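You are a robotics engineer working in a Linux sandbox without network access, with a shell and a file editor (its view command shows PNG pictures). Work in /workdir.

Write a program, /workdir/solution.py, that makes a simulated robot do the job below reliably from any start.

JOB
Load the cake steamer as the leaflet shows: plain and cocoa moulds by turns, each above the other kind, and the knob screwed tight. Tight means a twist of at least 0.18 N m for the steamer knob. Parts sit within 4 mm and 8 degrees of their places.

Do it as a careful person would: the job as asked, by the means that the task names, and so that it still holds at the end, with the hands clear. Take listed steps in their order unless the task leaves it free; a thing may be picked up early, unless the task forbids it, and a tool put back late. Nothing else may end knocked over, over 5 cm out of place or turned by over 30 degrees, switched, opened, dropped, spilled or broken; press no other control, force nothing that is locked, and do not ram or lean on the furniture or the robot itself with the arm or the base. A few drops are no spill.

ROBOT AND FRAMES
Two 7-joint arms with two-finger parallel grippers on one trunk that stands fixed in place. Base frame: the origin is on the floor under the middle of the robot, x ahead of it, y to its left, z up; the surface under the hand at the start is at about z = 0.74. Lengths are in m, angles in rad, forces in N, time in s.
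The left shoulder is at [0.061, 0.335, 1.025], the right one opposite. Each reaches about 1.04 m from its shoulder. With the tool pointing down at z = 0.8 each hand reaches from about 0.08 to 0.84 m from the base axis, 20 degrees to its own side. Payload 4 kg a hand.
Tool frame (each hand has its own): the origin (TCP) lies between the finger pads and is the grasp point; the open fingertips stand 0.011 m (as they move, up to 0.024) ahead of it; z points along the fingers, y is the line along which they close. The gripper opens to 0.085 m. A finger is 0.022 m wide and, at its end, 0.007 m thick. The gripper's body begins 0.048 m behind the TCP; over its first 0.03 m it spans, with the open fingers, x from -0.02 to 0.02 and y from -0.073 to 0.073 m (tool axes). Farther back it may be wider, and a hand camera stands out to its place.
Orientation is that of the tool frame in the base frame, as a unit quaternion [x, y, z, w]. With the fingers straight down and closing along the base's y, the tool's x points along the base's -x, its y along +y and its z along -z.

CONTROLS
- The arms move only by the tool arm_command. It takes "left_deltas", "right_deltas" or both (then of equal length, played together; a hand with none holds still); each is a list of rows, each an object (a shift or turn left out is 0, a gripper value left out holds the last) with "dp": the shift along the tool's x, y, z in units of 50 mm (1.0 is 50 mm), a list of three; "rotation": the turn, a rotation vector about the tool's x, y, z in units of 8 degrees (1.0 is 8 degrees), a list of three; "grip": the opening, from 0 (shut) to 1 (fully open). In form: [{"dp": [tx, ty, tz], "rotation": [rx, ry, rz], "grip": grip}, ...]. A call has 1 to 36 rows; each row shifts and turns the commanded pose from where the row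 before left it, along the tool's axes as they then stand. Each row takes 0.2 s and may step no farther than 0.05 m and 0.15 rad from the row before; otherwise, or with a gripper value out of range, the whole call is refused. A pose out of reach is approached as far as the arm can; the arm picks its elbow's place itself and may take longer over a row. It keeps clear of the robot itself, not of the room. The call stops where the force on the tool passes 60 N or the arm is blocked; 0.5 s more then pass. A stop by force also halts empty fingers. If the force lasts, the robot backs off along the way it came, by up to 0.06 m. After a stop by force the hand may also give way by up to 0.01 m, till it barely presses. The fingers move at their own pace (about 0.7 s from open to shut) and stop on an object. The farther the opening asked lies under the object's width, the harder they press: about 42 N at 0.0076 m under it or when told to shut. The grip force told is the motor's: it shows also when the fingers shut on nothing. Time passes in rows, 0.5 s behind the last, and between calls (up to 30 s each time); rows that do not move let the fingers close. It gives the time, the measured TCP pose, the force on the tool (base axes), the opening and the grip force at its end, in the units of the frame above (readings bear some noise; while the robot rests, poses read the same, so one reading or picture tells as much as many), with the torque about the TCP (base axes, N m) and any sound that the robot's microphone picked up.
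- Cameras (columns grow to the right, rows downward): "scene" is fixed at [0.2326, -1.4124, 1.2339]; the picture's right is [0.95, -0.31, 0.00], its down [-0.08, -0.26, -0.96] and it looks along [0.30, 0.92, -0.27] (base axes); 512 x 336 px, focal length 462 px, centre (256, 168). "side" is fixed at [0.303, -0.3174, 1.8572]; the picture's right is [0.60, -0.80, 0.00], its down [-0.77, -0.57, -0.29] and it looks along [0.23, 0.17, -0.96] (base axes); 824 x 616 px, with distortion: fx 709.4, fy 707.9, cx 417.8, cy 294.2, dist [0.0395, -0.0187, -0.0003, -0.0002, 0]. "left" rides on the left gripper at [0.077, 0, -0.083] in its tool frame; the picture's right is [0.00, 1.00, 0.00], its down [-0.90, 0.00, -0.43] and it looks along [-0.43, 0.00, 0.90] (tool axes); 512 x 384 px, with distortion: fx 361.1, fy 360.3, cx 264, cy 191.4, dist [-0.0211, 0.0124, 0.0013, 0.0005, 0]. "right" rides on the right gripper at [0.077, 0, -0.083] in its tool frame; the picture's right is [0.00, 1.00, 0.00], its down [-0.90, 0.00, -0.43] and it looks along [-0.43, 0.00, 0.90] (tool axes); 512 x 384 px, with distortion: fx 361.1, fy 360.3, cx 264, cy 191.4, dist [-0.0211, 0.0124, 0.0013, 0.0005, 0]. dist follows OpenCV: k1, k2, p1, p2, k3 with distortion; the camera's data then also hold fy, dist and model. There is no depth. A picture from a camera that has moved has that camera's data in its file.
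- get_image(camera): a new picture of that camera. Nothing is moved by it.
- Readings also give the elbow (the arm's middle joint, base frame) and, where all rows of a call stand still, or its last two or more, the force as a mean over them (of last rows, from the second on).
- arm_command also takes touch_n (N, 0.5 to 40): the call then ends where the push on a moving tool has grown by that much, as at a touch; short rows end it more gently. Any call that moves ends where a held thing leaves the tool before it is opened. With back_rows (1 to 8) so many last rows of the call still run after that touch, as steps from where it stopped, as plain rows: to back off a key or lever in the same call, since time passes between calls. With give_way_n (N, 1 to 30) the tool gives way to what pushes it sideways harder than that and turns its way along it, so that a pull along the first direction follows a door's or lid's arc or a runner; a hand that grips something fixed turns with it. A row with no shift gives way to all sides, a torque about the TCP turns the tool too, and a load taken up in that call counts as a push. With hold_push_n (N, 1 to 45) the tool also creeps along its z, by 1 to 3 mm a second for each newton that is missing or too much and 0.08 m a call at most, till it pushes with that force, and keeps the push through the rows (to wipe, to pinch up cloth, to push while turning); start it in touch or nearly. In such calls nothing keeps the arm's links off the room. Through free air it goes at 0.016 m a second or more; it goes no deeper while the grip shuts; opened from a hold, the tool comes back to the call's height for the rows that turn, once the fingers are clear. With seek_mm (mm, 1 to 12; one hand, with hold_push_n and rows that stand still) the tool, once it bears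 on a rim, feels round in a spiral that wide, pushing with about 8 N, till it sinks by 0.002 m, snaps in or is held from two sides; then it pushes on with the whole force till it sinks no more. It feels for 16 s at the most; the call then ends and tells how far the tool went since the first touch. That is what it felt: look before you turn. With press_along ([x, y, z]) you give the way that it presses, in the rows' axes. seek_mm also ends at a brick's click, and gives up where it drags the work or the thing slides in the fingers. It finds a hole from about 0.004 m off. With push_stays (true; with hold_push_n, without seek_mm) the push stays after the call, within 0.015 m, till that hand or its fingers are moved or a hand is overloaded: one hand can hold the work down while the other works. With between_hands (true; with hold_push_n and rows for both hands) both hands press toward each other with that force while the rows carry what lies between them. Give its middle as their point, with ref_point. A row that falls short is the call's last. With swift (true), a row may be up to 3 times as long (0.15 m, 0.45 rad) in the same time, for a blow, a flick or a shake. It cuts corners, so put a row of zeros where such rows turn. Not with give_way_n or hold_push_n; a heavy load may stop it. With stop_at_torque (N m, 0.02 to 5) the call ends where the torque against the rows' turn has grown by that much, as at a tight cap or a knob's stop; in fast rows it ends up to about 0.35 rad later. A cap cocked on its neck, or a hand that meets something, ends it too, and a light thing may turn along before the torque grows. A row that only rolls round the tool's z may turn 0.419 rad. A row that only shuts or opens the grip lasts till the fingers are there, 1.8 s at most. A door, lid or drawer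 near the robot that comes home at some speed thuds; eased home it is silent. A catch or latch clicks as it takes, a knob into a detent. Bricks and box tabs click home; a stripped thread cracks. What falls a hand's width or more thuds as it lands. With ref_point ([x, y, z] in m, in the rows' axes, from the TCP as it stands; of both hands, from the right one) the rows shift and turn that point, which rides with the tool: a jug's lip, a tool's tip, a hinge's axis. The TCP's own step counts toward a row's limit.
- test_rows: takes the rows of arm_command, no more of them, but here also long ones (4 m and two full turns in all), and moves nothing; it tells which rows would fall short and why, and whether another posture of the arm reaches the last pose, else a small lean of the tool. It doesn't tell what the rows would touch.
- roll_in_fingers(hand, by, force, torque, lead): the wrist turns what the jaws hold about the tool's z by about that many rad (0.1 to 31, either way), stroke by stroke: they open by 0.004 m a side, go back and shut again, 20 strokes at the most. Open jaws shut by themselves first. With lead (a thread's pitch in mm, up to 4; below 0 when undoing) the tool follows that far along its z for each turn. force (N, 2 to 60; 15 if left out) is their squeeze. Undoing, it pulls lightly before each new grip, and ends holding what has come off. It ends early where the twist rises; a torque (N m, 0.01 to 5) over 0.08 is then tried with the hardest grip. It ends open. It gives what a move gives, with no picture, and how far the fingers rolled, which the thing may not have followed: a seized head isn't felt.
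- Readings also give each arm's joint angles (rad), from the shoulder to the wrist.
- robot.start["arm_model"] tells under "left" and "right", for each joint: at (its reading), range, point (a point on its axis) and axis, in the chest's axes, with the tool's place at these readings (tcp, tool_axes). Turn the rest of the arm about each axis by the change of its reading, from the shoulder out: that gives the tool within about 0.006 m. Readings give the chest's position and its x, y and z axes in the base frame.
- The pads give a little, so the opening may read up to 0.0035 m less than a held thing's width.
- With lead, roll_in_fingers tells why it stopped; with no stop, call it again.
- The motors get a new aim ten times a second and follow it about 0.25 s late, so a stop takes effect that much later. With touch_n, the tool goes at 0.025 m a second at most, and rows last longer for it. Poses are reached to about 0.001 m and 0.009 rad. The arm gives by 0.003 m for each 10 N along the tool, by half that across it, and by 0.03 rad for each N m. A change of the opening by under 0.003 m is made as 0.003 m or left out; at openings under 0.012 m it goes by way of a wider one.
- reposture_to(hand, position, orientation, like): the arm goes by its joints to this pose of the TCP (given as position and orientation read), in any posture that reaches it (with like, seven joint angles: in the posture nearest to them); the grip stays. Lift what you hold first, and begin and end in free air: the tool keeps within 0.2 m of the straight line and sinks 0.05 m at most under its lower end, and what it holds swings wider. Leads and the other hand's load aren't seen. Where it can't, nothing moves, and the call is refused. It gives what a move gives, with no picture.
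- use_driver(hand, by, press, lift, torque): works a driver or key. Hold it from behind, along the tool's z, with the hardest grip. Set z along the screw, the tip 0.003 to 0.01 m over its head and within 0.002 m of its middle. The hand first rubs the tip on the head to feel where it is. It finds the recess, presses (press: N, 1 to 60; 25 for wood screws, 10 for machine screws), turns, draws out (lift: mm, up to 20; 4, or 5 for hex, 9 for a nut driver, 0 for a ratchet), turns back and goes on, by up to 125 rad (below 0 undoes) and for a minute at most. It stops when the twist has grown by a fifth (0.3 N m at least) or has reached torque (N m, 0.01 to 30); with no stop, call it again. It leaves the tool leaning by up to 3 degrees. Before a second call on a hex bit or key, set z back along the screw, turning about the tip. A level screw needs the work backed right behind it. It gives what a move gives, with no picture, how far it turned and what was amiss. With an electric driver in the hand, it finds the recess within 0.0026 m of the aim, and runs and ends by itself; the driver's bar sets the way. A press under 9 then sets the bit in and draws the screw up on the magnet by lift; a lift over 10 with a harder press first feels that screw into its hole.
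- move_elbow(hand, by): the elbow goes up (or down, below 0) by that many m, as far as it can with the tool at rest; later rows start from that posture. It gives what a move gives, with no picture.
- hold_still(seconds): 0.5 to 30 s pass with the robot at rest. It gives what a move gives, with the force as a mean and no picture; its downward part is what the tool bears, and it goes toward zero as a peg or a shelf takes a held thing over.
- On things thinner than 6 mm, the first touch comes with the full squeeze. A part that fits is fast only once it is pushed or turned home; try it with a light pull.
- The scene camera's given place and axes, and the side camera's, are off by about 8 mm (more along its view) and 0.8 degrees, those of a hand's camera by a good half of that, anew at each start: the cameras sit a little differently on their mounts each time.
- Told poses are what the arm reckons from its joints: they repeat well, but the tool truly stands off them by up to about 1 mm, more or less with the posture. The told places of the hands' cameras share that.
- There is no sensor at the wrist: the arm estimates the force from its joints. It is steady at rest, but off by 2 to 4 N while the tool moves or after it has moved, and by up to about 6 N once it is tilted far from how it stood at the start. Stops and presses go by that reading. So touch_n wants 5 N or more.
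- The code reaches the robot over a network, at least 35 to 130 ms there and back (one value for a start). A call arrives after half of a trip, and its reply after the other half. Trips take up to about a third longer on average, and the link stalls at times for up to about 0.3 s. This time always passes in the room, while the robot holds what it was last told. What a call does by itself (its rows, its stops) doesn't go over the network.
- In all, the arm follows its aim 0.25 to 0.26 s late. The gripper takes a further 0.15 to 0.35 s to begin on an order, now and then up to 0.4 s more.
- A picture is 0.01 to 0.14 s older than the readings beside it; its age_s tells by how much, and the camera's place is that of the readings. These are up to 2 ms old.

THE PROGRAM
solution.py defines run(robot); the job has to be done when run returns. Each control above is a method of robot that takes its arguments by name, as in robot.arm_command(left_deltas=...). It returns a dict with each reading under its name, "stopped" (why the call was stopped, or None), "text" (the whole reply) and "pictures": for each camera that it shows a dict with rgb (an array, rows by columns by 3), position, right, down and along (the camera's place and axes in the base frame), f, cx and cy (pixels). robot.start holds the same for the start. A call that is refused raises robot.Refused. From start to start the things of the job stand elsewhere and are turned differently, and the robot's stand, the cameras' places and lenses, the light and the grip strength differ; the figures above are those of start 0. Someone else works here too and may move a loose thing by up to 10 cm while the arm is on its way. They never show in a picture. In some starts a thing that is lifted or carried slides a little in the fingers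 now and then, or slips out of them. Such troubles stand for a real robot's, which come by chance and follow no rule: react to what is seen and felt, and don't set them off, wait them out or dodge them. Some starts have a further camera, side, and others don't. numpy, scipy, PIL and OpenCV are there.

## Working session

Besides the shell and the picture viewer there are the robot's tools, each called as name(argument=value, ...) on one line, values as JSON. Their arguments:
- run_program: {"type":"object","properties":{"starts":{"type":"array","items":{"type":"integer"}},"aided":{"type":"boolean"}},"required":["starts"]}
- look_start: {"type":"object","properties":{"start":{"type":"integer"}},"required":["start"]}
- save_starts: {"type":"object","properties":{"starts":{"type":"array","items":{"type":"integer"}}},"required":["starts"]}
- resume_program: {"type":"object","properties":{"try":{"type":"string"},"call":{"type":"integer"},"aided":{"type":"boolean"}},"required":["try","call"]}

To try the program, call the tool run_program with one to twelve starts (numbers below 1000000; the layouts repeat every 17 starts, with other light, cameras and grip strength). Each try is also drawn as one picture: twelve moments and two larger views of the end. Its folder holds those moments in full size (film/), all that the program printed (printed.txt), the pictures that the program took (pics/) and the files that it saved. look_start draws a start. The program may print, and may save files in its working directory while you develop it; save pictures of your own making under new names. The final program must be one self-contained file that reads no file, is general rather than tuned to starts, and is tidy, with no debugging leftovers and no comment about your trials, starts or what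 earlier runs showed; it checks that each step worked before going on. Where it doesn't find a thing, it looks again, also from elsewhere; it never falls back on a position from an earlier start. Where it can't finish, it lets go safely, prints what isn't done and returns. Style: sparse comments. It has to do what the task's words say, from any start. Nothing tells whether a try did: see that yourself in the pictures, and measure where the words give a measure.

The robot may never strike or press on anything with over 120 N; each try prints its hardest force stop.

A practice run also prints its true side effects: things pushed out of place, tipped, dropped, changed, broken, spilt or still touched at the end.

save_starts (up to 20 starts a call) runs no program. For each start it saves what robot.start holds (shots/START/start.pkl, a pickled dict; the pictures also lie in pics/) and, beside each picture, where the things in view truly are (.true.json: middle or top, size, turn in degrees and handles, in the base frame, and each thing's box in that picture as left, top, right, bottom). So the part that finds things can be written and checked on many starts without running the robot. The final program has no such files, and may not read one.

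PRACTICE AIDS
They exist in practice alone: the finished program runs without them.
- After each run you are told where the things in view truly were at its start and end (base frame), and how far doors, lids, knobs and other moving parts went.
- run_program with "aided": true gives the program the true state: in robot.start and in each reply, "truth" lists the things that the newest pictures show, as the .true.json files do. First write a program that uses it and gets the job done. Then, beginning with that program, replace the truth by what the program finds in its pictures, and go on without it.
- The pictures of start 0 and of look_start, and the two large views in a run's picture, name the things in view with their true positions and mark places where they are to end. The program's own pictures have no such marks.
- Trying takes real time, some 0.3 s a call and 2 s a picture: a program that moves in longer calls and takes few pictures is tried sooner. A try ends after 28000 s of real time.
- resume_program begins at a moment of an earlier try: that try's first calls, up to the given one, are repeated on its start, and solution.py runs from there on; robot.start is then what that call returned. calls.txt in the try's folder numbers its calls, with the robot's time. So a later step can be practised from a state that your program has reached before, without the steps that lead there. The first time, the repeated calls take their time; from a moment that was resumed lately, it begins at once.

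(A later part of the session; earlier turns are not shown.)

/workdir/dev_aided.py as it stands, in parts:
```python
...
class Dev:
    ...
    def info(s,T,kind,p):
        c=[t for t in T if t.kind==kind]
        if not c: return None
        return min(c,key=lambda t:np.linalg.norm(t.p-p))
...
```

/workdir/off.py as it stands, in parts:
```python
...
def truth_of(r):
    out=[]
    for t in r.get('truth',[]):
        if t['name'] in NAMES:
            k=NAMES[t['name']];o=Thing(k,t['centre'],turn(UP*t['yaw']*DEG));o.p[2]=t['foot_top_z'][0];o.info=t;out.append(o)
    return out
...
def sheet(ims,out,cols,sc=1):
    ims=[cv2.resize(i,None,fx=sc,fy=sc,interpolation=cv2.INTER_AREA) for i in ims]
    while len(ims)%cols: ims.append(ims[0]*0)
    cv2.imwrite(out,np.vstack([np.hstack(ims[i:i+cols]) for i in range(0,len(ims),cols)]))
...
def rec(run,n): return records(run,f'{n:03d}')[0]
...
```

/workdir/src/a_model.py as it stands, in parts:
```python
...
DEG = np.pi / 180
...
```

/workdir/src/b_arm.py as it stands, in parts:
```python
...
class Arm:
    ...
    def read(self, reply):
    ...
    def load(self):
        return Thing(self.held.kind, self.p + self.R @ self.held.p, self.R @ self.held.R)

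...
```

run_program(starts=[0,1,6,8,9,10,11,12,13,14,15,16], aided=true)

```text
start 0: the program ran to its end; ended at 951 s after 516 calls; force stops 0; side effects: none; picture: runs/025_start0/film.png
truly, at the start (base frame, m): steamer stand middle [0.646, -0.144, 0.834], turned 4.0 degrees; steamer tier middle [0.717, 0.155, 0.753], turned -90.0 degrees; drip cover middle [0.71, -0.498, 0.757], turned 79.0 degrees; spacer tube middle [0.61, 0.08, 0.761], turned 85.0 degrees; spacer tube middle [0.659, -0.353, 0.761], turned 180.0 degrees; grip sleeve middle [0.796, -0.01, 0.754], turned 80.0 degrees; plain batter mould middle [0.542, 0.116, 0.76], turned -164.0 degrees; cocoa batter mould middle [0.55, 0.011, 0.76], turned 135.0 degrees; cocoa batter mould middle [0.65, 0.018, 0.76], turned -90.0 degrees; plain batter mould middle [0.539, 0.212, 0.76], turned -11.0 degrees; cocoa batter mould middle [0.58, -0.349, 0.76], turned 161.0 degrees; plain batter mould middle [0.565, -0.535, 0.76], turned -90.0 degrees; plain batter mould middle [0.565, -0.445, 0.76], turned -90.0 degrees; cocoa batter mould middle [0.413, -0.412, 0.756], turned -82.0 degrees; steamer knob middle [0.777, -0.345, 0.753], turned -90.0 degrees; brown baking tray middle [0.665, -0.44, 0.746], turned -90.0 degrees
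truly, at the end (base frame, m): steamer stand middle [0.645, -0.145, 0.834], turned 2.0 degrees; steamer tier middle [0.645, -0.145, 0.829], turned -88.0 degrees; drip cover middle [0.645, -0.144, 0.885], turned 77.0 degrees; spacer tube middle [0.645, -0.145, 0.803], turned 83.0 degrees; spacer tube middle [0.645, -0.145, 0.855], turned 177.0 degrees; grip sleeve middle [0.645, -0.144, 0.908], turned 77.0 degrees; plain batter mould middle [0.685, -0.18, 0.822], turned -165.0 degrees; cocoa batter mould middle [0.61, -0.184, 0.822], turned 133.0 degrees; cocoa batter mould middle [0.608, -0.109, 0.771], turned -92.0 degrees; plain batter mould middle [0.68, -0.106, 0.771], turned -14.0 degrees; cocoa batter mould middle [0.683, -0.18, 0.771], turned 159.0 degrees; plain batter mould middle [0.609, -0.183, 0.771], turned -92.0 degrees; plain batter mould middle [0.606, -0.11, 0.822], turned -92.0 degrees; cocoa batter mould middle [0.681, -0.106, 0.822], turned -134.0 degrees; steamer knob middle [0.645, -0.145, 0.927], turned -121.0 degrees; checked tea towel middle [0.657, 0.375, 0.762], its own corners [[0.574, 0.446, 0.745], [0.574, 0.314, 0.745], [0.729, 0.306, 0.78], [0.699, 0.446, 0.746]], 21% lying open

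start 1: the program ran to its end; ended at 980 s after 551 calls; force stops 0; side effects: none; picture: runs/025_start1/film.png
truly, at the start (base frame, m): steamer stand middle [0.685, -0.036, 0.834], turned 85.0 degrees; steamer tier middle [0.767, 0.305, 0.753], turned -90.0 degrees; drip cover middle [0.767, -0.335, 0.757], turned -90.0 degrees; spacer tube middle [0.756, 0.131, 0.761], turned 102.0 degrees; spacer tube middle [0.762, -0.212, 0.761], turned 99.0 degrees; grip sleeve middle [0.827, 0.165, 0.754], turned -90.0 degrees; plain batter mould middle [0.616, 0.281, 0.76], turned -93.0 degrees; cocoa batter mould middle [0.588, 0.174, 0.76], turned -29.0 degrees; cocoa batter mould middle [0.683, 0.176, 0.76], turned 11.0 degrees; plain batter mould middle [0.615, 0.355, 0.76], turned -90.0 degrees; cocoa batter mould middle [0.7, -0.198, 0.76], turned -90.0 degrees; plain batter mould middle [0.615, -0.385, 0.76], turned -90.0 degrees; plain batter mould middle [0.602, -0.312, 0.76], turned -163.0 degrees; cocoa batter mould middle [0.519, -0.175, 0.756], turned -47.0 degrees; steamer knob middle [0.834, -0.077, 0.749], turned -69.0 degrees; brown baking tray middle [0.715, -0.29, 0.746], turned -90.0 degrees
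truly, at the end (base frame, m): steamer stand middle [0.684, -0.038, 0.834], turned 85.0 degrees; steamer tier middle [0.685, -0.038, 0.829], turned -95.0 degrees; drip cover middle [0.683, -0.037, 0.885], turned -90.0 degrees; spacer tube middle [0.684, -0.038, 0.855], turned 101.0 degrees; spacer tube middle [0.685, -0.037, 0.803], turned 98.0 degrees; grip sleeve middle [0.684, -0.037, 0.908], turned -95.0 degrees; plain batter mould middle [0.651, 0.003, 0.822], turned -92.0 degrees; cocoa batter mould middle [0.717, -0.076, 0.771], turned -33.0 degrees; cocoa batter mould middle [0.724, -0.004, 0.822], turned 10.0 degrees; plain batter mould middle [0.725, -0.003, 0.771], turned -90.0 degrees; cocoa batter mould middle [0.651, 0.002, 0.771], turned -90.0 degrees; plain batter mould middle [0.72, -0.078, 0.822], turned -81.0 degrees; plain batter mould middle [0.644, -0.07, 0.771], turned -163.0 degrees; cocoa batter mould middle [0.646, -0.072, 0.822], turned -47.0 degrees; steamer knob middle [0.684, -0.038, 0.927], turned 8.0 degrees; checked tea towel middle [0.707, 0.524, 0.762], its own corners [[0.624, 0.596, 0.745], [0.624, 0.463, 0.745], [0.78, 0.456, 0.78], [0.75, 0.596, 0.746]], 21% lying open

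start 6: the program ran to its end; ended at 984 s after 559 calls; force stops 0; side effects: none; picture: runs/025_start6/film.png
truly, at the start (base frame, m): steamer stand middle [0.603, -0.083, 0.834], turned 91.0 degrees; steamer tier middle [0.712, 0.269, 0.753], turned -90.0 degrees; drip cover middle [0.708, -0.396, 0.757], turned -90.0 degrees; spacer tube middle [0.704, 0.105, 0.761], turned -173.0 degrees; spacer tube middle [0.712, -0.256, 0.761], turned -90.0 degrees; grip sleeve middle [0.789, -0.083, 0.75], turned 8.0 degrees; plain batter mould middle [0.56, 0.229, 0.76], turned -90.0 degrees; cocoa batter mould middle [0.56, 0.139, 0.76], turned -90.0 degrees; cocoa batter mould middle [0.636, 0.108, 0.76], turned -62.0 degrees; plain batter mould middle [0.56, 0.319, 0.76], turned -90.0 degrees; cocoa batter mould middle [0.642, -0.259, 0.76], turned -90.0 degrees; plain batter mould middle [0.531, -0.446, 0.76], turned -14.0 degrees; plain batter mould middle [0.566, -0.366, 0.76], turned 4.0 degrees; cocoa batter mould middle [0.485, -0.298, 0.756], turned -66.0 degrees; steamer knob middle [0.777, -0.252, 0.753], turned 55.0 degrees; black baking tray middle [0.66, 0.224, 0.746], turned -90.0 degrees
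truly, at the end (base frame, m): steamer stand middle [0.602, -0.083, 0.834], turned 91.0 degrees; steamer tier middle [0.603, -0.083, 0.829], turned -90.0 degrees; drip cover middle [0.602, -0.083, 0.885], turned -89.0 degrees; spacer tube middle [0.602, -0.082, 0.855], turned -174.0 degrees; spacer tube middle [0.602, -0.082, 0.803], turned -91.0 degrees; grip sleeve middle [0.603, -0.083, 0.908], turned 16.0 degrees; plain batter mould middle [0.639, -0.045, 0.771], turned -100.0 degrees; cocoa batter mould middle [0.639, -0.046, 0.822], turned -89.0 degrees; cocoa batter mould middle [0.564, -0.046, 0.771], turned -62.0 degrees; plain batter mould middle [0.566, -0.046, 0.822], turned -90.0 degrees; cocoa batter mould middle [0.641, -0.12, 0.771], turned -95.0 degrees; plain batter mould middle [0.64, -0.12, 0.822], turned 6.0 degrees; plain batter mould middle [0.566, -0.121, 0.771], turned 5.0 degrees; cocoa batter mould middle [0.566, -0.121, 0.822], turned -66.0 degrees; steamer knob middle [0.602, -0.083, 0.927], turned 25.0 degrees; checked tea towel middle [0.657, 0.474, 0.762], its own corners [[0.574, 0.546, 0.745], [0.574, 0.413, 0.745], [0.73, 0.406, 0.78], [0.7, 0.546, 0.746]], 21% lying open

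start 8: the program ran to its end; ended at 947 s after 518 calls; force stops 0; side effects: none; picture: runs/025_start8/film.png
truly, at the start (base frame, m): steamer stand middle [0.627, 0.032, 0.834], turned -73.0 degrees; steamer tier middle [0.767, 0.355, 0.753], turned -90.0 degrees; drip cover middle [0.767, -0.285, 0.757], turned -90.0 degrees; spacer tube middle [0.77, 0.215, 0.761], turned -90.0 degrees; spacer tube middle [0.781, -0.131, 0.761], turned -69.0 degrees; grip sleeve middle [0.842, 0.237, 0.754], turned -121.0 degrees; plain batter mould middle [0.593, 0.322, 0.76], turned 108.0 degrees; cocoa batter mould middle [0.615, 0.225, 0.76], turned -90.0 degrees; cocoa batter mould middle [0.7, 0.218, 0.76], turned -90.0 degrees; plain batter mould middle [0.615, 0.405, 0.76], turned -90.0 degrees; cocoa batter mould middle [0.716, -0.149, 0.76], turned 73.0 degrees; plain batter mould middle [0.593, -0.359, 0.76], turned 5.0 degrees; plain batter mould middle [0.615, -0.245, 0.76], turned -90.0 degrees; cocoa batter mould middle [0.499, -0.13, 0.756], turned 52.0 degrees; steamer knob middle [0.827, -0.145, 0.753], turned -90.0 degrees; brown baking tray middle [0.715, -0.24, 0.746], turned -90.0 degrees
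truly, at the end (base frame, m): steamer stand middle [0.628, 0.032, 0.834], turned -73.0 degrees; steamer tier middle [0.628, 0.032, 0.829], turned -73.0 degrees; drip cover middle [0.628, 0.031, 0.885], turned -90.0 degrees; spacer tube middle [0.628, 0.031, 0.855], turned -93.0 degrees; spacer tube middle [0.628, 0.032, 0.803], turned -70.0 degrees; grip sleeve middle [0.628, 0.031, 0.908], turned -122.0 degrees; plain batter mould middle [0.583, 0.057, 0.822], turned 107.0 degrees; cocoa batter mould middle [0.604, -0.014, 0.822], turned -89.0 degrees; cocoa batter mould middle [0.653, 0.078, 0.822], turned -90.0 degrees; plain batter mould middle [0.653, 0.077, 0.771], turned -90.0 degrees; cocoa batter mould middle [0.582, 0.057, 0.771], turned 74.0 degrees; plain batter mould middle [0.603, -0.014, 0.771], turned 5.0 degrees; plain batter mould middle [0.675, 0.007, 0.822], turned -81.0 degrees; cocoa batter mould middle [0.674, 0.007, 0.771], turned 52.0 degrees; steamer knob middle [0.628, 0.032, 0.927], turned -123.0 degrees; checked tea towel middle [0.707, 0.575, 0.762], its own corners [[0.624, 0.646, 0.745], [0.624, 0.514, 0.745], [0.779, 0.506, 0.78], [0.749, 0.646, 0.746]], 21% lying open

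start 9: the program ran to its end; ended at 901 s after 474 calls; force stops 0; side effects: none; picture: runs/025_start9/film.png
truly, at the start (base frame, m): steamer stand middle [0.652, -0.051, 0.834], turned -84.0 degrees; steamer tier middle [0.717, 0.255, 0.753], turned -90.0 degrees; drip cover middle [0.717, -0.385, 0.757], turned -90.0 degrees; spacer tube middle [0.701, 0.088, 0.761], turned -145.0 degrees; spacer tube middle [0.708, -0.233, 0.761], turned 53.0 degrees; grip sleeve middle [0.793, 0.042, 0.75], turned -176.0 degrees; plain batter mould middle [0.557, 0.23, 0.76], turned 29.0 degrees; cocoa batter mould middle [0.544, 0.113, 0.76], turned -43.0 degrees; cocoa batter mould middle [0.65, 0.118, 0.76], turned -90.0 degrees; plain batter mould middle [0.571, 0.322, 0.76], turned -139.0 degrees; cocoa batter mould middle [0.65, -0.248, 0.76], turned -90.0 degrees; plain batter mould middle [0.565, -0.435, 0.76], turned -90.0 degrees; plain batter mould middle [0.565, -0.345, 0.76], turned -90.0 degrees; cocoa batter mould middle [0.434, -0.228, 0.756], turned 53.0 degrees; steamer knob middle [0.777, -0.245, 0.753], turned -90.0 degrees; brown baking tray middle [0.665, -0.34, 0.746], turned -90.0 degrees
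truly, at the end (base frame, m): steamer stand middle [0.652, -0.051, 0.834], turned -91.0 degrees; steamer tier middle [0.652, -0.05, 0.829], turned -92.0 degrees; drip cover middle [0.652, -0.05, 0.885], turned -98.0 degrees; spacer tube middle [0.652, -0.051, 0.803], turned -172.0 degrees; spacer tube middle [0.653, -0.051, 0.855], turned 46.0 degrees; grip sleeve middle [0.652, -0.05, 0.908], turned 172.0 degrees; plain batter mould middle [0.616, -0.012, 0.822], turned 22.0 degrees; cocoa batter mould middle [0.616, -0.012, 0.771], turned -51.0 degrees; cocoa batter mould middle [0.691, -0.014, 0.822], turned -98.0 degrees; plain batter mould middle [0.69, -0.014, 0.771], turned -146.0 degrees; cocoa batter mould middle [0.614, -0.086, 0.822], turned -88.0 degrees; plain batter mould middle [0.614, -0.087, 0.771], turned -98.0 degrees; plain batter mould middle [0.689, -0.089, 0.822], turned -78.0 degrees; cocoa batter mould middle [0.69, -0.089, 0.771], turned 45.0 degrees; steamer knob middle [0.652, -0.051, 0.927], turned -127.0 degrees; checked tea towel middle [0.657, 0.474, 0.762], its own corners [[0.574, 0.546, 0.745], [0.574, 0.413, 0.745], [0.73, 0.406, 0.78], [0.7, 0.546, 0.746]], 21% lying open

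start 10: the program ran to its end; ended at 1016 s after 528 calls; force stops 0; side effects: none; picture: runs/025_start10/film.png
truly, at the start (base frame, m): steamer stand middle [0.601, -0.125, 0.834], turned -94.0 degrees; steamer tier middle [0.667, 0.205, 0.753], turned -90.0 degrees; drip cover middle [0.657, -0.44, 0.757], turned -87.0 degrees; spacer tube middle [0.678, 0.089, 0.761], turned 7.0 degrees; spacer tube middle [0.689, -0.297, 0.761], turned -77.0 degrees; grip sleeve middle [0.737, 0.002, 0.75], turned -107.0 degrees; plain batter mould middle [0.515, 0.165, 0.76], turned -90.0 degrees; cocoa batter mould middle [0.515, 0.075, 0.76], turned -90.0 degrees; cocoa batter mould middle [0.611, 0.05, 0.76], turned 44.0 degrees; plain batter mould middle [0.525, 0.242, 0.76], turned -31.0 degrees; cocoa batter mould middle [0.582, -0.307, 0.76], turned -87.0 degrees; plain batter mould middle [0.483, -0.506, 0.76], turned 173.0 degrees; plain batter mould middle [0.486, -0.395, 0.76], turned -173.0 degrees; cocoa batter mould middle [0.498, -0.319, 0.76], turned -87.0 degrees; steamer knob middle [0.737, -0.186, 0.749], turned 73.0 degrees; brown baking tray middle [0.603, -0.398, 0.746], turned -87.0 degrees
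truly, at the end (base frame, m): steamer stand middle [0.593, -0.168, 0.834], turned -93.0 degrees; steamer tier middle [0.593, -0.168, 0.829], turned 176.0 degrees; drip cover middle [0.593, -0.167, 0.885], turned -87.0 degrees; spacer tube middle [0.593, -0.168, 0.803], turned 7.0 degrees; grip sleeve middle [0.593, -0.168, 0.908], turned -104.0 degrees; plain batter mould middle [0.633, -0.133, 0.771], turned -89.0 degrees; cocoa batter mould middle [0.632, -0.134, 0.822], turned -61.0 degrees; cocoa batter mould middle [0.558, -0.129, 0.771], turned 45.0 degrees; plain batter mould middle [0.559, -0.13, 0.822], turned -32.0 degrees; cocoa batter mould middle [0.628, -0.208, 0.771], turned -84.0 degrees; plain batter mould middle [0.628, -0.207, 0.822], turned -169.0 degrees; plain batter mould middle [0.554, -0.203, 0.771], turned -172.0 degrees; cocoa batter mould middle [0.555, -0.204, 0.822], turned -88.0 degrees; steamer knob middle [0.593, -0.168, 0.927], turned 59.0 degrees; checked tea towel middle [0.607, 0.425, 0.762], its own corners [[0.524, 0.496, 0.745], [0.524, 0.364, 0.745], [0.679, 0.356, 0.78], [0.649, 0.496, 0.746]], 21% lying open; small blue tray middle [0.605, 0.425, 0.76], turned -90.0 degrees

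start 11: the program ran to its end; ended at 889 s after 484 calls; force stops 0; side effects: none; picture: runs/025_start11/film.png
truly, at the start (base frame, m): steamer stand middle [0.617, -0.09, 0.834], turned -90.0 degrees; steamer tier middle [0.669, 0.285, 0.753], turned 175.0 degrees; drip cover middle [0.667, -0.385, 0.757], turned -90.0 degrees; spacer tube middle [0.663, 0.133, 0.761], turned -90.0 degrees; spacer tube middle [0.685, -0.218, 0.761], turned 156.0 degrees; grip sleeve middle [0.739, -0.017, 0.75], turned -88.0 degrees; plain batter mould middle [0.508, 0.234, 0.76], turned -90.0 degrees; cocoa batter mould middle [0.488, 0.151, 0.76], turned 103.0 degrees; cocoa batter mould middle [0.593, 0.136, 0.76], turned -90.0 degrees; plain batter mould middle [0.509, 0.324, 0.76], turned -90.0 degrees; cocoa batter mould middle [0.6, -0.248, 0.76], turned -90.0 degrees; plain batter mould middle [0.515, -0.435, 0.76], turned -90.0 degrees; plain batter mould middle [0.515, -0.345, 0.76], turned -90.0 degrees; cocoa batter mould middle [0.515, -0.255, 0.76], turned -90.0 degrees; steamer knob middle [0.727, -0.245, 0.753], turned -90.0 degrees; black baking tray middle [0.608, 0.228, 0.746], turned -90.0 degrees
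truly, at the end (base frame, m): steamer stand middle [0.617, -0.009, 0.834], turned -91.0 degrees; steamer tier middle [0.618, -0.01, 0.829], turned 89.0 degrees; drip cover middle [0.617, -0.01, 0.885], turned -90.0 degrees; spacer tube middle [0.618, -0.01, 0.855], turned -92.0 degrees; spacer tube middle [0.618, -0.01, 0.803], turned 156.0 degrees; grip sleeve middle [0.617, -0.011, 0.908], turned -132.0 degrees; plain batter mould middle [0.582, 0.028, 0.822], turned -91.0 degrees; cocoa batter mould middle [0.655, 0.027, 0.822], turned 105.0 degrees; cocoa batter mould middle [0.581, 0.028, 0.771], turned -100.0 degrees; plain batter mould middle [0.654, 0.027, 0.771], turned -90.0 degrees; cocoa batter mould middle [0.581, -0.046, 0.822], turned -90.0 degrees; plain batter mould middle [0.58, -0.046, 0.771], turned -90.0 degrees; plain batter mould middle [0.655, -0.047, 0.822], turned -70.0 degrees; cocoa batter mould middle [0.653, -0.046, 0.771], turned -90.0 degrees; steamer knob middle [0.617, -0.009, 0.927], turned -112.0 degrees; checked tea towel middle [0.607, 0.474, 0.762], its own corners [[0.524, 0.546, 0.745], [0.524, 0.413, 0.745], [0.68, 0.406, 0.78], [0.65, 0.546, 0.746]], 21% lying open

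start 12: the program ran to its end; ended at 938 s after 527 calls; force stops 0; side effects: none; picture: runs/025_start12/film.png
truly, at the start (base frame, m): steamer stand middle [0.625, -0.013, 0.834], turned -98.0 degrees; steamer tier middle [0.667, 0.305, 0.753], turned -90.0 degrees; drip cover middle [0.667, -0.335, 0.757], turned -90.0 degrees; spacer tube middle [0.681, 0.15, 0.761], turned -43.0 degrees; spacer tube middle [0.677, -0.224, 0.761], turned 93.0 degrees; grip sleeve middle [0.727, 0.165, 0.754], turned -90.0 degrees; plain batter mould middle [0.515, 0.265, 0.76], turned -90.0 degrees; cocoa batter mould middle [0.515, 0.175, 0.76], turned -90.0 degrees; cocoa batter mould middle [0.618, 0.147, 0.76], turned 123.0 degrees; plain batter mould middle [0.515, 0.355, 0.76], turned -90.0 degrees; cocoa batter mould middle [0.6, -0.198, 0.76], turned -90.0 degrees; plain batter mould middle [0.496, -0.404, 0.76], turned 149.0 degrees; plain batter mould middle [0.5, -0.292, 0.76], turned -79.0 degrees; cocoa batter mould middle [0.52, -0.175, 0.76], turned 99.0 degrees; steamer knob middle [0.727, -0.195, 0.753], turned -90.0 degrees; black baking tray middle [0.615, 0.26, 0.746], turned -90.0 degrees
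truly, at the end (base frame, m): steamer stand middle [0.626, -0.013, 0.834], turned -98.0 degrees; steamer tier middle [0.626, -0.013, 0.829], turned -99.0 degrees; drip cover middle [0.627, -0.012, 0.885], turned -90.0 degrees; spacer tube middle [0.627, -0.013, 0.855], turned -42.0 degrees; spacer tube middle [0.626, -0.013, 0.803], turned 93.0 degrees; grip sleeve middle [0.627, -0.013, 0.908], turned -94.0 degrees; plain batter mould middle [0.668, 0.018, 0.771], turned -90.0 degrees; cocoa batter mould middle [0.669, 0.017, 0.822], turned -90.0 degrees; cocoa batter mould middle [0.594, 0.028, 0.771], turned 103.0 degrees; plain batter mould middle [0.596, 0.029, 0.822], turned -91.0 degrees; cocoa batter mould middle [0.657, -0.054, 0.771], turned -90.0 degrees; plain batter mould middle [0.585, -0.045, 0.771], turned 150.0 degrees; plain batter mould middle [0.659, -0.055, 0.822], turned -70.0 degrees; cocoa batter mould middle [0.585, -0.045, 0.822], turned 99.0 degrees; steamer knob middle [0.626, -0.013, 0.927], turned -116.0 degrees; checked tea towel middle [0.607, 0.524, 0.762], its own corners [[0.524, 0.596, 0.745], [0.524, 0.463, 0.745], [0.68, 0.456, 0.78], [0.65, 0.596, 0.746]], 21% lying open

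start 13: the program ran to its end; ended at 975 s after 542 calls; force stops 0; side effects: none; picture: runs/025_start13/film.png
truly, at the start (base frame, m): steamer stand middle [0.646, 0.002, 0.834], turned 97.0 degrees; steamer tier middle [0.767, 0.305, 0.753], turned -90.0 degrees; drip cover middle [0.767, -0.335, 0.757], turned -90.0 degrees; spacer tube middle [0.785, 0.143, 0.761], turned -143.0 degrees; spacer tube middle [0.644, -0.215, 0.761], turned 131.0 degrees; grip sleeve middle [0.827, 0.165, 0.754], turned -90.0 degrees; plain batter mould middle [0.615, 0.265, 0.76], turned -90.0 degrees; cocoa batter mould middle [0.615, 0.175, 0.76], turned -90.0 degrees; cocoa batter mould middle [0.7, 0.168, 0.76], turned -90.0 degrees; plain batter mould middle [0.589, 0.362, 0.76], turned -130.0 degrees; cocoa batter mould middle [0.7, -0.198, 0.76], turned -90.0 degrees; plain batter mould middle [0.615, -0.385, 0.76], turned -90.0 degrees; plain batter mould middle [0.606, -0.293, 0.76], turned 67.0 degrees; cocoa batter mould middle [0.529, -0.187, 0.756], turned -38.0 degrees; steamer knob middle [0.827, -0.195, 0.753], turned -90.0 degrees; black baking tray middle [0.715, 0.26, 0.746], turned -90.0 degrees
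truly, at the end (base frame, m): steamer stand middle [0.559, 0.013, 0.834], turned 91.0 degrees; steamer tier middle [0.56, 0.013, 0.829], turned -90.0 degrees; drip cover middle [0.56, 0.012, 0.885], turned -95.0 degrees; spacer tube middle [0.56, 0.013, 0.855], turned -149.0 degrees; spacer tube middle [0.56, 0.014, 0.803], turned 125.0 degrees; grip sleeve middle [0.56, 0.013, 0.908], turned -100.0 degrees; plain batter mould middle [0.597, 0.051, 0.771], turned -96.0 degrees; cocoa batter mould middle [0.524, -0.024, 0.822], turned -96.0 degrees; cocoa batter mould middle [0.596, 0.05, 0.822], turned -105.0 degrees; plain batter mould middle [0.523, 0.05, 0.822], turned -136.0 degrees; cocoa batter mould middle [0.522, 0.05, 0.771], turned -96.0 degrees; plain batter mould middle [0.523, -0.025, 0.771], turned -96.0 degrees; plain batter mould middle [0.598, -0.024, 0.822], turned 61.0 degrees; cocoa batter mould middle [0.597, -0.022, 0.771], turned -44.0 degrees; steamer knob middle [0.559, 0.013, 0.927], turned -126.0 degrees; checked tea towel middle [0.707, 0.525, 0.762], its own corners [[0.624, 0.596, 0.745], [0.624, 0.464, 0.745], [0.779, 0.456, 0.78], [0.749, 0.596, 0.746]], 21% lying open

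start 14: the program ran to its end; ended at 930 s after 526 calls; force stops 0; side effects: none; picture: runs/025_start14/film.png
truly, at the start (base frame, m): steamer stand middle [0.619, -0.061, 0.834], turned 84.0 degrees; steamer tier middle [0.717, 0.255, 0.753], turned -90.0 degrees; drip cover middle [0.717, -0.385, 0.757], turned -90.0 degrees; spacer tube middle [0.72, 0.115, 0.761], turned -90.0 degrees; spacer tube middle [0.726, -0.228, 0.761], turned 147.0 degrees; grip sleeve middle [0.777, 0.094, 0.754], turned 123.0 degrees; plain batter mould middle [0.556, 0.232, 0.76], turned 9.0 degrees; cocoa batter mould middle [0.544, 0.131, 0.76], turned -35.0 degrees; cocoa batter mould middle [0.66, 0.099, 0.76], turned 132.0 degrees; plain batter mould middle [0.565, 0.305, 0.76], turned -90.0 degrees; cocoa batter mould middle [0.65, -0.248, 0.76], turned -90.0 degrees; plain batter mould middle [0.579, -0.445, 0.76], turned -95.0 degrees; plain batter mould middle [0.552, -0.34, 0.76], turned 38.0 degrees; cocoa batter mould middle [0.555, -0.245, 0.76], turned -65.0 degrees; steamer knob middle [0.787, -0.232, 0.753], turned -55.0 degrees; black baking tray middle [0.665, 0.21, 0.746], turned -90.0 degrees
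truly, at the end (base frame, m): steamer stand middle [0.62, -0.062, 0.834], turned 74.0 degrees; steamer tier middle [0.62, -0.062, 0.829], turned -106.0 degrees; drip cover middle [0.619, -0.063, 0.885], turned -101.0 degrees; spacer tube middle [0.62, -0.062, 0.803], turned -99.0 degrees; spacer tube middle [0.62, -0.062, 0.855], turned 141.0 degrees; grip sleeve middle [0.62, -0.062, 0.908], turned 112.0 degrees; plain batter mould middle [0.666, -0.035, 0.771], turned -1.0 degrees; cocoa batter mould middle [0.667, -0.036, 0.822], turned -46.0 degrees; cocoa batter mould middle [0.594, -0.016, 0.771], turned 123.0 degrees; plain batter mould middle [0.594, -0.015, 0.822], turned -99.0 degrees; cocoa batter mould middle [0.645, -0.108, 0.771], turned -99.0 degrees; plain batter mould middle [0.645, -0.109, 0.822], turned -95.0 degrees; plain batter mould middle [0.573, -0.088, 0.771], turned 29.0 degrees; cocoa batter mould middle [0.575, -0.088, 0.822], turned -76.0 degrees; steamer knob middle [0.62, -0.062, 0.927], turned -92.0 degrees; checked tea towel middle [0.657, 0.475, 0.762], its own corners [[0.574, 0.546, 0.745], [0.574, 0.414, 0.745], [0.729, 0.406, 0.78], [0.699, 0.546, 0.746]], 21% lying open

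start 15: the program ran to its end; ended at 919 s after 479 calls; force stops 0; side effects: none; picture: runs/025_start15/film.png
truly, at the start (base frame, m): steamer stand middle [0.601, -0.061, 0.834], turned -93.0 degrees; steamer tier middle [0.667, 0.255, 0.753], turned -90.0 degrees; drip cover middle [0.667, -0.385, 0.757], turned -90.0 degrees; spacer tube middle [0.67, 0.115, 0.761], turned -90.0 degrees; spacer tube middle [0.548, -0.257, 0.761], turned 119.0 degrees; grip sleeve middle [0.727, 0.115, 0.754], turned -90.0 degrees; plain batter mould middle [0.497, 0.218, 0.76], turned -93.0 degrees; cocoa batter mould middle [0.515, 0.125, 0.76], turned -90.0 degrees; cocoa batter mould middle [0.6, 0.118, 0.76], turned -90.0 degrees; plain batter mould middle [0.522, 0.329, 0.76], turned -134.0 degrees; cocoa batter mould middle [0.639, -0.24, 0.76], turned -70.0 degrees; plain batter mould middle [0.503, -0.452, 0.76], turned 139.0 degrees; plain batter mould middle [0.533, -0.342, 0.76], turned -9.0 degrees; cocoa batter mould middle [0.424, -0.212, 0.756], turned 149.0 degrees; steamer knob middle [0.734, -0.14, 0.749], turned -41.0 degrees; black baking tray middle [0.615, 0.21, 0.746], turned -90.0 degrees
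truly, at the end (base frame, m): steamer stand middle [0.602, -0.061, 0.834], turned -101.0 degrees; steamer tier middle [0.602, -0.062, 0.829], turned -102.0 degrees; drip cover middle [0.602, -0.061, 0.885], turned -99.0 degrees; spacer tube middle [0.602, -0.061, 0.855], turned -101.0 degrees; spacer tube middle [0.602, -0.062, 0.803], turned 110.0 degrees; grip sleeve middle [0.602, -0.061, 0.908], turned -101.0 degrees; plain batter mould middle [0.574, -0.018, 0.822], turned -101.0 degrees; cocoa batter mould middle [0.632, -0.106, 0.771], turned -97.0 degrees; cocoa batter mould middle [0.573, -0.017, 0.771], turned -98.0 degrees; plain batter mould middle [0.646, -0.031, 0.771], turned -142.0 degrees; cocoa batter mould middle [0.559, -0.091, 0.822], turned -78.0 degrees; plain batter mould middle [0.558, -0.091, 0.771], turned 132.0 degrees; plain batter mould middle [0.632, -0.106, 0.822], turned -18.0 degrees; cocoa batter mould middle [0.646, -0.033, 0.822], turned -160.0 degrees; steamer knob middle [0.602, -0.061, 0.927], turned -80.0 degrees; checked tea towel middle [0.607, 0.475, 0.762], its own corners [[0.524, 0.546, 0.745], [0.524, 0.414, 0.745], [0.679, 0.406, 0.78], [0.649, 0.546, 0.746]], 21% lying open

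start 16: the program ran to its end; ended at 556 s after 300 calls; force stops 0; side effects: none; picture: runs/025_start16/film.png
truly, at the start (base frame, m): steamer stand middle [0.555, -0.049, 0.834], turned 5.0 degrees; steamer tier middle [0.667, 0.255, 0.753], turned -90.0 degrees; drip cover middle [0.667, -0.385, 0.757], turned -90.0 degrees; spacer tube middle [0.687, 0.107, 0.761], turned 32.0 degrees; spacer tube middle [0.662, -0.253, 0.761], turned -31.0 degrees; grip sleeve middle [0.732, 0.107, 0.754], turned 46.0 degrees; plain batter mould middle [0.515, 0.215, 0.76], turned -90.0 degrees; cocoa batter mould middle [0.515, 0.125, 0.76], turned -90.0 degrees; cocoa batter mould middle [0.6, 0.118, 0.76], turned -90.0 degrees; plain batter mould middle [0.49, 0.321, 0.76], turned 0.0 degrees; cocoa batter mould middle [0.579, -0.236, 0.76], turned 102.0 degrees; plain batter mould middle [0.515, -0.435, 0.76], turned -90.0 degrees; plain batter mould middle [0.515, -0.345, 0.76], turned -90.0 degrees; cocoa batter mould middle [0.495, -0.229, 0.76], turned -10.0 degrees; steamer knob middle [0.727, -0.245, 0.753], turned -90.0 degrees; black baking tray middle [0.615, 0.21, 0.746], turned -90.0 degrees
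truly, at the end (base frame, m): steamer stand middle [0.549, -0.057, 0.834], turned 5.0 degrees; steamer tier middle [0.67, 0.255, 0.753], turned -93.0 degrees; drip cover middle [0.667, -0.385, 0.757], turned -90.0 degrees; spacer tube middle [0.687, 0.107, 0.761], turned 32.0 degrees; spacer tube middle [0.549, -0.057, 0.803], turned -33.0 degrees; grip sleeve middle [0.732, 0.107, 0.754], turned 46.0 degrees; plain batter mould middle [0.515, 0.215, 0.76], turned -90.0 degrees; cocoa batter mould middle [0.515, 0.125, 0.76], turned -90.0 degrees; cocoa batter mould middle [0.509, -0.023, 0.771], turned -90.0 degrees; plain batter mould middle [0.582, -0.018, 0.771], turned 1.0 degrees; cocoa batter mould middle [0.579, -0.236, 0.76], turned 102.0 degrees; plain batter mould middle [0.515, -0.435, 0.76], turned -90.0 degrees; plain batter mould middle [0.515, -0.096, 0.771], turned -90.0 degrees; cocoa batter mould middle [0.589, -0.091, 0.771], turned -10.0 degrees; steamer knob middle [0.727, -0.245, 0.753], turned -90.0 degrees; checked tea towel middle [0.607, 0.474, 0.762], its own corners [[0.524, 0.546, 0.745], [0.524, 0.413, 0.745], [0.68, 0.406, 0.78], [0.65, 0.546, 0.746]], 21% lying open
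Stopped: the steamer is not where it was.
Not done: putting in the tier, putting in the plain, putting in the cocoa, putting in the plain, putting in the cocoa, putting in the spacer, putting in the cover, putting in the sleeve, putting in the knob, screwing the knob tight
```

```bash
cd /workdir && cat > summ.py <<'EOF'
import sys,re,glob
for d in sorted(glob.glob(f'runs/{sys.argv[1]}_start*'),key=lambda d:int(d.split('start')[1])):
    L=open(d+'/dev.txt').read().split('\n');step='-';ev=[];probes=0
    for l in L:
        if '] == ' in l: step=l.split('== ')[1].split()[0]
        m=re.search(r'x(\d+)\] *(TROUBLE|REFUSED|SET DOWN|NOT SEATED|TEXT|thread False|Traceback)(.*)',l)
        if m: ev.append(f'{step}/x{m[1]}:{m[2] if m[2]!="TROUBLE" else ""}{m[3][:60]}')
        m=re.search(r'feel left ([\d.]+)',l)
        if m and float(m[1])>3 and not(step=='13' and m[1] in('4.9','5.0','4.8','5.1')): ev.append(f'{step}:feel{m[1]}')
    t=[re.search(r'turned ([\d.]+) yaw ([-\d.]+).*\], ([-\d.e]+)\)\] \[',l) for l in L if ' turned ' in l];t=[m for m in t if m]
    print(d[5:],*ev,sep=' | ')
    if t: print('      turns',t[-1][1],'tq',[float(m[3]) for m in t[-7:]],'yaw',[float(m[2]) for m in t[-4:]])
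EOF
python3 summ.py 025; tail -42 runs/025_start16/dev.txt | cut -c1-190
```

```text
025_start0 | 5/x56: the tier is not in the fingers
025_start1 | 1/x34: the knob is no longer where it was | 1/x52:SET DOWN knob [0.615 0.355 0.744] | 1:feel4.6
025_start6 | 2/x39: the plain is no longer where it was | 3/x62: the cocoa slipped out of the fingers | 3/x66:NOT SEATED
025_start8 | 6/x62: the plain is not in the fingers | 13:feel4.7
025_start9
025_start10 | 5/x58: the steamer is not where it was | 5/x58:SET DOWN tier [0.667 0.205 0.744] | 5:feel3.5
025_start11 | 1/x34:SET DOWN sleeve [0.509 0.324 0.744] | 1:feel4.2
025_start12 | 4/x56:NOT SEATED | 4/x56: the spacer is not seen in its place | 13:feel4.3 | 13:feel4.1 | 13:feel4.1 | 13:feel4.0
025_start13 | 4/x56:NOT SEATED | 4/x56: the spacer is not seen in its place | 13:feel5.6 | 13:feel5.6 | 13:feel5.4
025_start14 | 4/x50: the spacer is not in the fingers
025_start15
025_start16 | 1/x34: the cocoa is no longer where it was | 5/x76: the steamer is not where it was | 5/x76:SET DOWN tier [0.667 0.254 0.743] | 5:feel4.2 | 5/x96:TEXT heard: thud | 5/x96: the tier slipped out of the fingers | 5/x98: the steamer is not where it was | 5/x100: the steamer is not where it was | 5/x102: the steamer is not where it was
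[186 t312 x68]   refind 0.86 moved [-0.3 -0.2  0.2] spacer err [-0.3 -0.5  0.2] tilt 0.0/0
[189 t316 x68]   feel left 0.3 F [ 0.7  2.7 -0.5]
[193 t323 x69]   load 0.79/0.79 spacer err [ 0.3 -0.4  0.7] tilt 0.2/0 moved [-0.7  0.1 -0.3] w 0.0176 prior  err [ 0.1 -0.1  0. ] tilt 0.2/0
[195 t330 x70]   stack 0.89/190 stand err [ 0.1 -1.3  0.3] tilt 0.0/0 yaw -0.1 | cocoa err [ 0.8 -2.3  0.4] tilt 0.0/0 s=0.94/51
[197 t334 x70]   feel left 0.6 F [-1.2  3.   0.9]
[198 t340 x70]   feel left 1.1 F [-1.2  2.5  2.3]
[199 t340 x71]   stack 0.68/188 stand err [ 0.2 -1.5 -0.2] tilt 0.0/0 yaw -0.4 | cocoa err [ 0.9 -2.6 -0.1] tilt 0.0/0 s=0.62/48
[205 t354 x72]   stack 0.90/183 stand err [ 0.  -0.3 -0.3] tilt 0.0/0 yaw 0.0 | spacer err [ 0.1 -0.4 -0.3] tilt 0.0/0 s=0.62/16
[207 t356 x73]   stack 0.90/183 stand err [ 0.  -0.3 -0.4] tilt 0.0/0 yaw 0.0 | spacer err [ 0.1 -0.6 -0.4] tilt 0.0/0 s=0.56/16
[207 t356 x73] == 5 tier right cost 1.61 lean 35 h -280->-275
[211 t372 x74]   refind 0.89 moved [-0.4  0.3 -1.1] tier err [-0.4 -0.8 -1. ] tilt 0.0/0 yaw -0.0
[214 t378 x74]   feel left 0.4 F [ 0.1  0.5 -0.2]
[218 t384 x75]   load 0.81/0.81 tier err [-0.3 -0.6  0.9] tilt 0.6/0 yaw -0.1 moved [-1.3 -0.1 -0.6] w 0.0209 prior  err [-0.5 -1.4 -0.3] tilt 0.2/0 yaw 0.1
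[220 t393 x76]   stack 0.80/163 stand err [-0.8 -0.7  1. ] tilt 0.0/0 yaw -0.4 | spacer err [-0.8 -0.7  1. ] tilt 0.0/0 s=0.69/48
[220 t393 x76] TROUBLE the steamer is not where it was
[220 t393 x76] TAKE STOCK
[221 t394 x76] SET DOWN tier [0.667 0.254 0.743]
[223 t398 x77]   load 0.86/0.86 tier err [-0.2  0.1  3.8] tilt 2.7/3 yaw 0.2 moved [ 0.3  0.1 -0.3] w 0.0209 prior  err [-0.1  0.1  3.7] tilt 0.2/3 yaw 0.1
[225 t404 x77]   feel left 4.2 F [-1.2  0.8  3.1]
[233 t429 x78]   stack 0.81/183 stand err [-0.8 -0.9 -0.8] tilt 0.0/0 yaw -0.4 | spacer err [-0.9 -0.8 -0.8] tilt 0.0/0 s=0.70/43
[267 t470 x94] recognise 9 cov0.96 tie0.92 spa0.91 coc0.90 pla0.89 coc0.89 sle0.88 kno0.86 pla0.68
[271 t491 x95]   stack 0.79/156 stand err [-0.  -1.1 -1. ] tilt 0.0/0 yaw -0.6 | spacer err [-0.1 -0.9 -1. ] tilt 0.0/0 s=0.98/41
[271 t491 x95] == 5 tier left cost 1.71 lean -32 h 80->85
[274 t495 x96]   refind 0.91 moved [-0.2  0.5 -0.1] tier err [-0.1 -0.4 -0.1] tilt 0.0/0 yaw -0.4
[277 t500 x96]   feel left 1.2 F [-2.5  1.1  3.1]
[280 t504 x96]   stopped: stopped in row 5 (left hand): the held thing left the tool; the commanded pose is now the measured one
[280 t504 x96]   TEXT heard: thud
[280 t504 x96]   NOT HELD 0.0084 0.0
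[280 t504 x96] TROUBLE the tier slipped out of the fingers
[280 t504 x96] TAKE STOCK
[283 t510 x97]   stack 0.85/181 stand err [-0.8 -0.8 -0.9] tilt 0.0/0 yaw -0.4 | spacer err [-0.9 -0.6 -0.9] tilt 0.0/0 s=0.76/41
[287 t521 x98]   stack 0.26/603 stand err [-0.1 -0.6 -2.6] tilt 0.0/0 yaw -0.6 | tier err [-120.9 -313.    73.2] tilt 6.9/0 yaw 7.1 s=0.26/603
[287 t521 x98] TROUBLE the steamer is not where it was
[287 t521 x98] TAKE STOCK
[290 t529 x99]   stack 0.84/182 stand err [-0.4 -0.5 -0.9] tilt 0.0/0 yaw -0.3 | spacer err [-0.5 -0.3 -0.9] tilt 0.0/0 s=0.60/42
[293 t537 x100]   stack 0.24/603 stand err [ 0.4 -0.3 -2.2] tilt 0.0/0 yaw -0.6 | tier err [-120.3 -312.7   73.6] tilt 6.5/0 yaw 7.3 s=0.24/603
[293 t537 x100] TROUBLE the steamer is not where it was
[293 t537 x100] TAKE STOCK
[296 t545 x101]   stack 0.83/181 stand err [-0.6 -0.8 -0.9] tilt 0.0/0 yaw -0.3 | spacer err [-0.6 -0.7 -0.9] tilt 0.0/0 s=0.73/41
[299 t552 x102]   stack 0.26/611 stand err [ 0.2 -0.7 -2.8] tilt 0.0/0 yaw -0.5 | tier err [-120.4 -312.9   73. ] tilt 5.8/0 yaw 7.3 s=0.26/611
[299 t552 x102] TROUBLE the steamer is not where it was
[300 t556 x102] end, real 708 cpu 81
```

```bash
cd /workdir && python3 - <<'EOF'
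from off import *
for n in range(72,79):
    r=rec('025_start16',n);print(n,r['tag'],list(r['pictures'])[0],r['call'],[(t.kind,t.p.tolist(),t.info['tilt']) for t in truth_of(r) if t.kind in('stand','tier')],np.round(r['pose']*[1,1,1,1/DEG,1/DEG],3))
L=pickle.load(open('runs/025_start16/log.pkl','rb'))
for c in range(214,223):
    k,kw,r=L[c]
    if k=='arm_command': print(c+1,{a:(len(b) if isinstance(b,list) else b) for a,b in kw.items()},r['left_position'],r['left_contact_force'],r['right_position'],r['right_contact_force'],r['right_grip_width'])
ims=[cv2.resize(list(rec('025_start16',n)['pictures'].values())[0]['rgb'][...,::-1],None,fx=1,fy=1) for n in(73,75,76,77)]
sheet(ims,'v.png',2)
EOF
```

```text
72 look_at right 205 [('stand', [0.555, -0.049, 0.74], 0), ('tier', [0.667, 0.255, 0.744], 0)] [  0.572  -0.078   0.991 -59.989 -25.151]
73 look_at right 207 [('stand', [0.555, -0.049, 0.74], 0), ('tier', [0.667, 0.255, 0.744], 0)] [  0.572  -0.078   0.991 -60.002 -25.054]
74 pick right 211 [('stand', [0.555, -0.049, 0.74], 0), ('tier', [0.667, 0.255, 0.744], 0)] [ 6.66000e-01  2.49000e-01  8.33000e-01 -2.79901e+02  3.55380e+01]
75 place right 218 [('stand', [0.549, -0.057, 0.74], 0), ('tier', [0.555, -0.048, 0.937], 0)] [ 5.54000e-01 -5.60000e-02  9.69000e-01 -2.74642e+02  3.45840e+01]
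76 look_across left 220 [('stand', [0.549, -0.057, 0.74], 0), ('tier', [0.555, -0.048, 0.937], 0)] [4.94000e-01 1.81000e-01 1.01400e+00 2.84922e+02 2.99880e+01]
77 set_down right 223 [('stand', [0.549, -0.057, 0.74], 0), ('tier', [0.666, 0.254, 0.791], 3)] [ 6.64000e-01  2.47000e-01  8.26000e-01 -2.79386e+02  3.51810e+01]
78 look_at right 233 [('stand', [0.549, -0.057, 0.74], 0), ('tier', [0.667, 0.254, 0.744], 0)] [ 5.5800e-01 -5.6000e-02  1.0140e+00 -5.9870e+01 -2.0138e+01]
215 {'right_deltas': 1} [0.4004, 0.4399, 1.04] [-0.3, 1.8, 0.5] [0.6656, 0.2477, 0.7752] [-0.6, 0.5, 0.0] 0.0209
216 {'right_deltas': 4} [0.4005, 0.4399, 1.0399] [-0.2, 1.8, 0.5] [0.6647, 0.2482, 0.8301] [-0.6, 0.1, -2.2] 0.0209
217 {'right_deltas': 14} [0.4005, 0.4398, 1.0399] [-0.5, 1.6, 0.8] [0.554, -0.0559, 0.9689] [-0.9, 0.8, -1.1] 0.0209
219 {'left_deltas': 28} [0.4942, 0.1807, 1.0141] [-3.2, 0.8, 1.4] [0.5542, -0.0554, 0.9686] [-1.3, 0.1, -2.0] 0.0209
221 {'right_deltas': 1} [0.4943, 0.1805, 1.0142] [-3.3, 0.7, 1.3] [0.5543, -0.0554, 0.9688] [-1.4, 0.2, -1.9] 0.0209
222 {'right_deltas': 14} [0.4944, 0.1806, 1.0142] [-3.3, 1.6, 0.6] [0.6645, 0.2467, 0.8256] [-1.9, -0.3, -0.5] 0.0209
```

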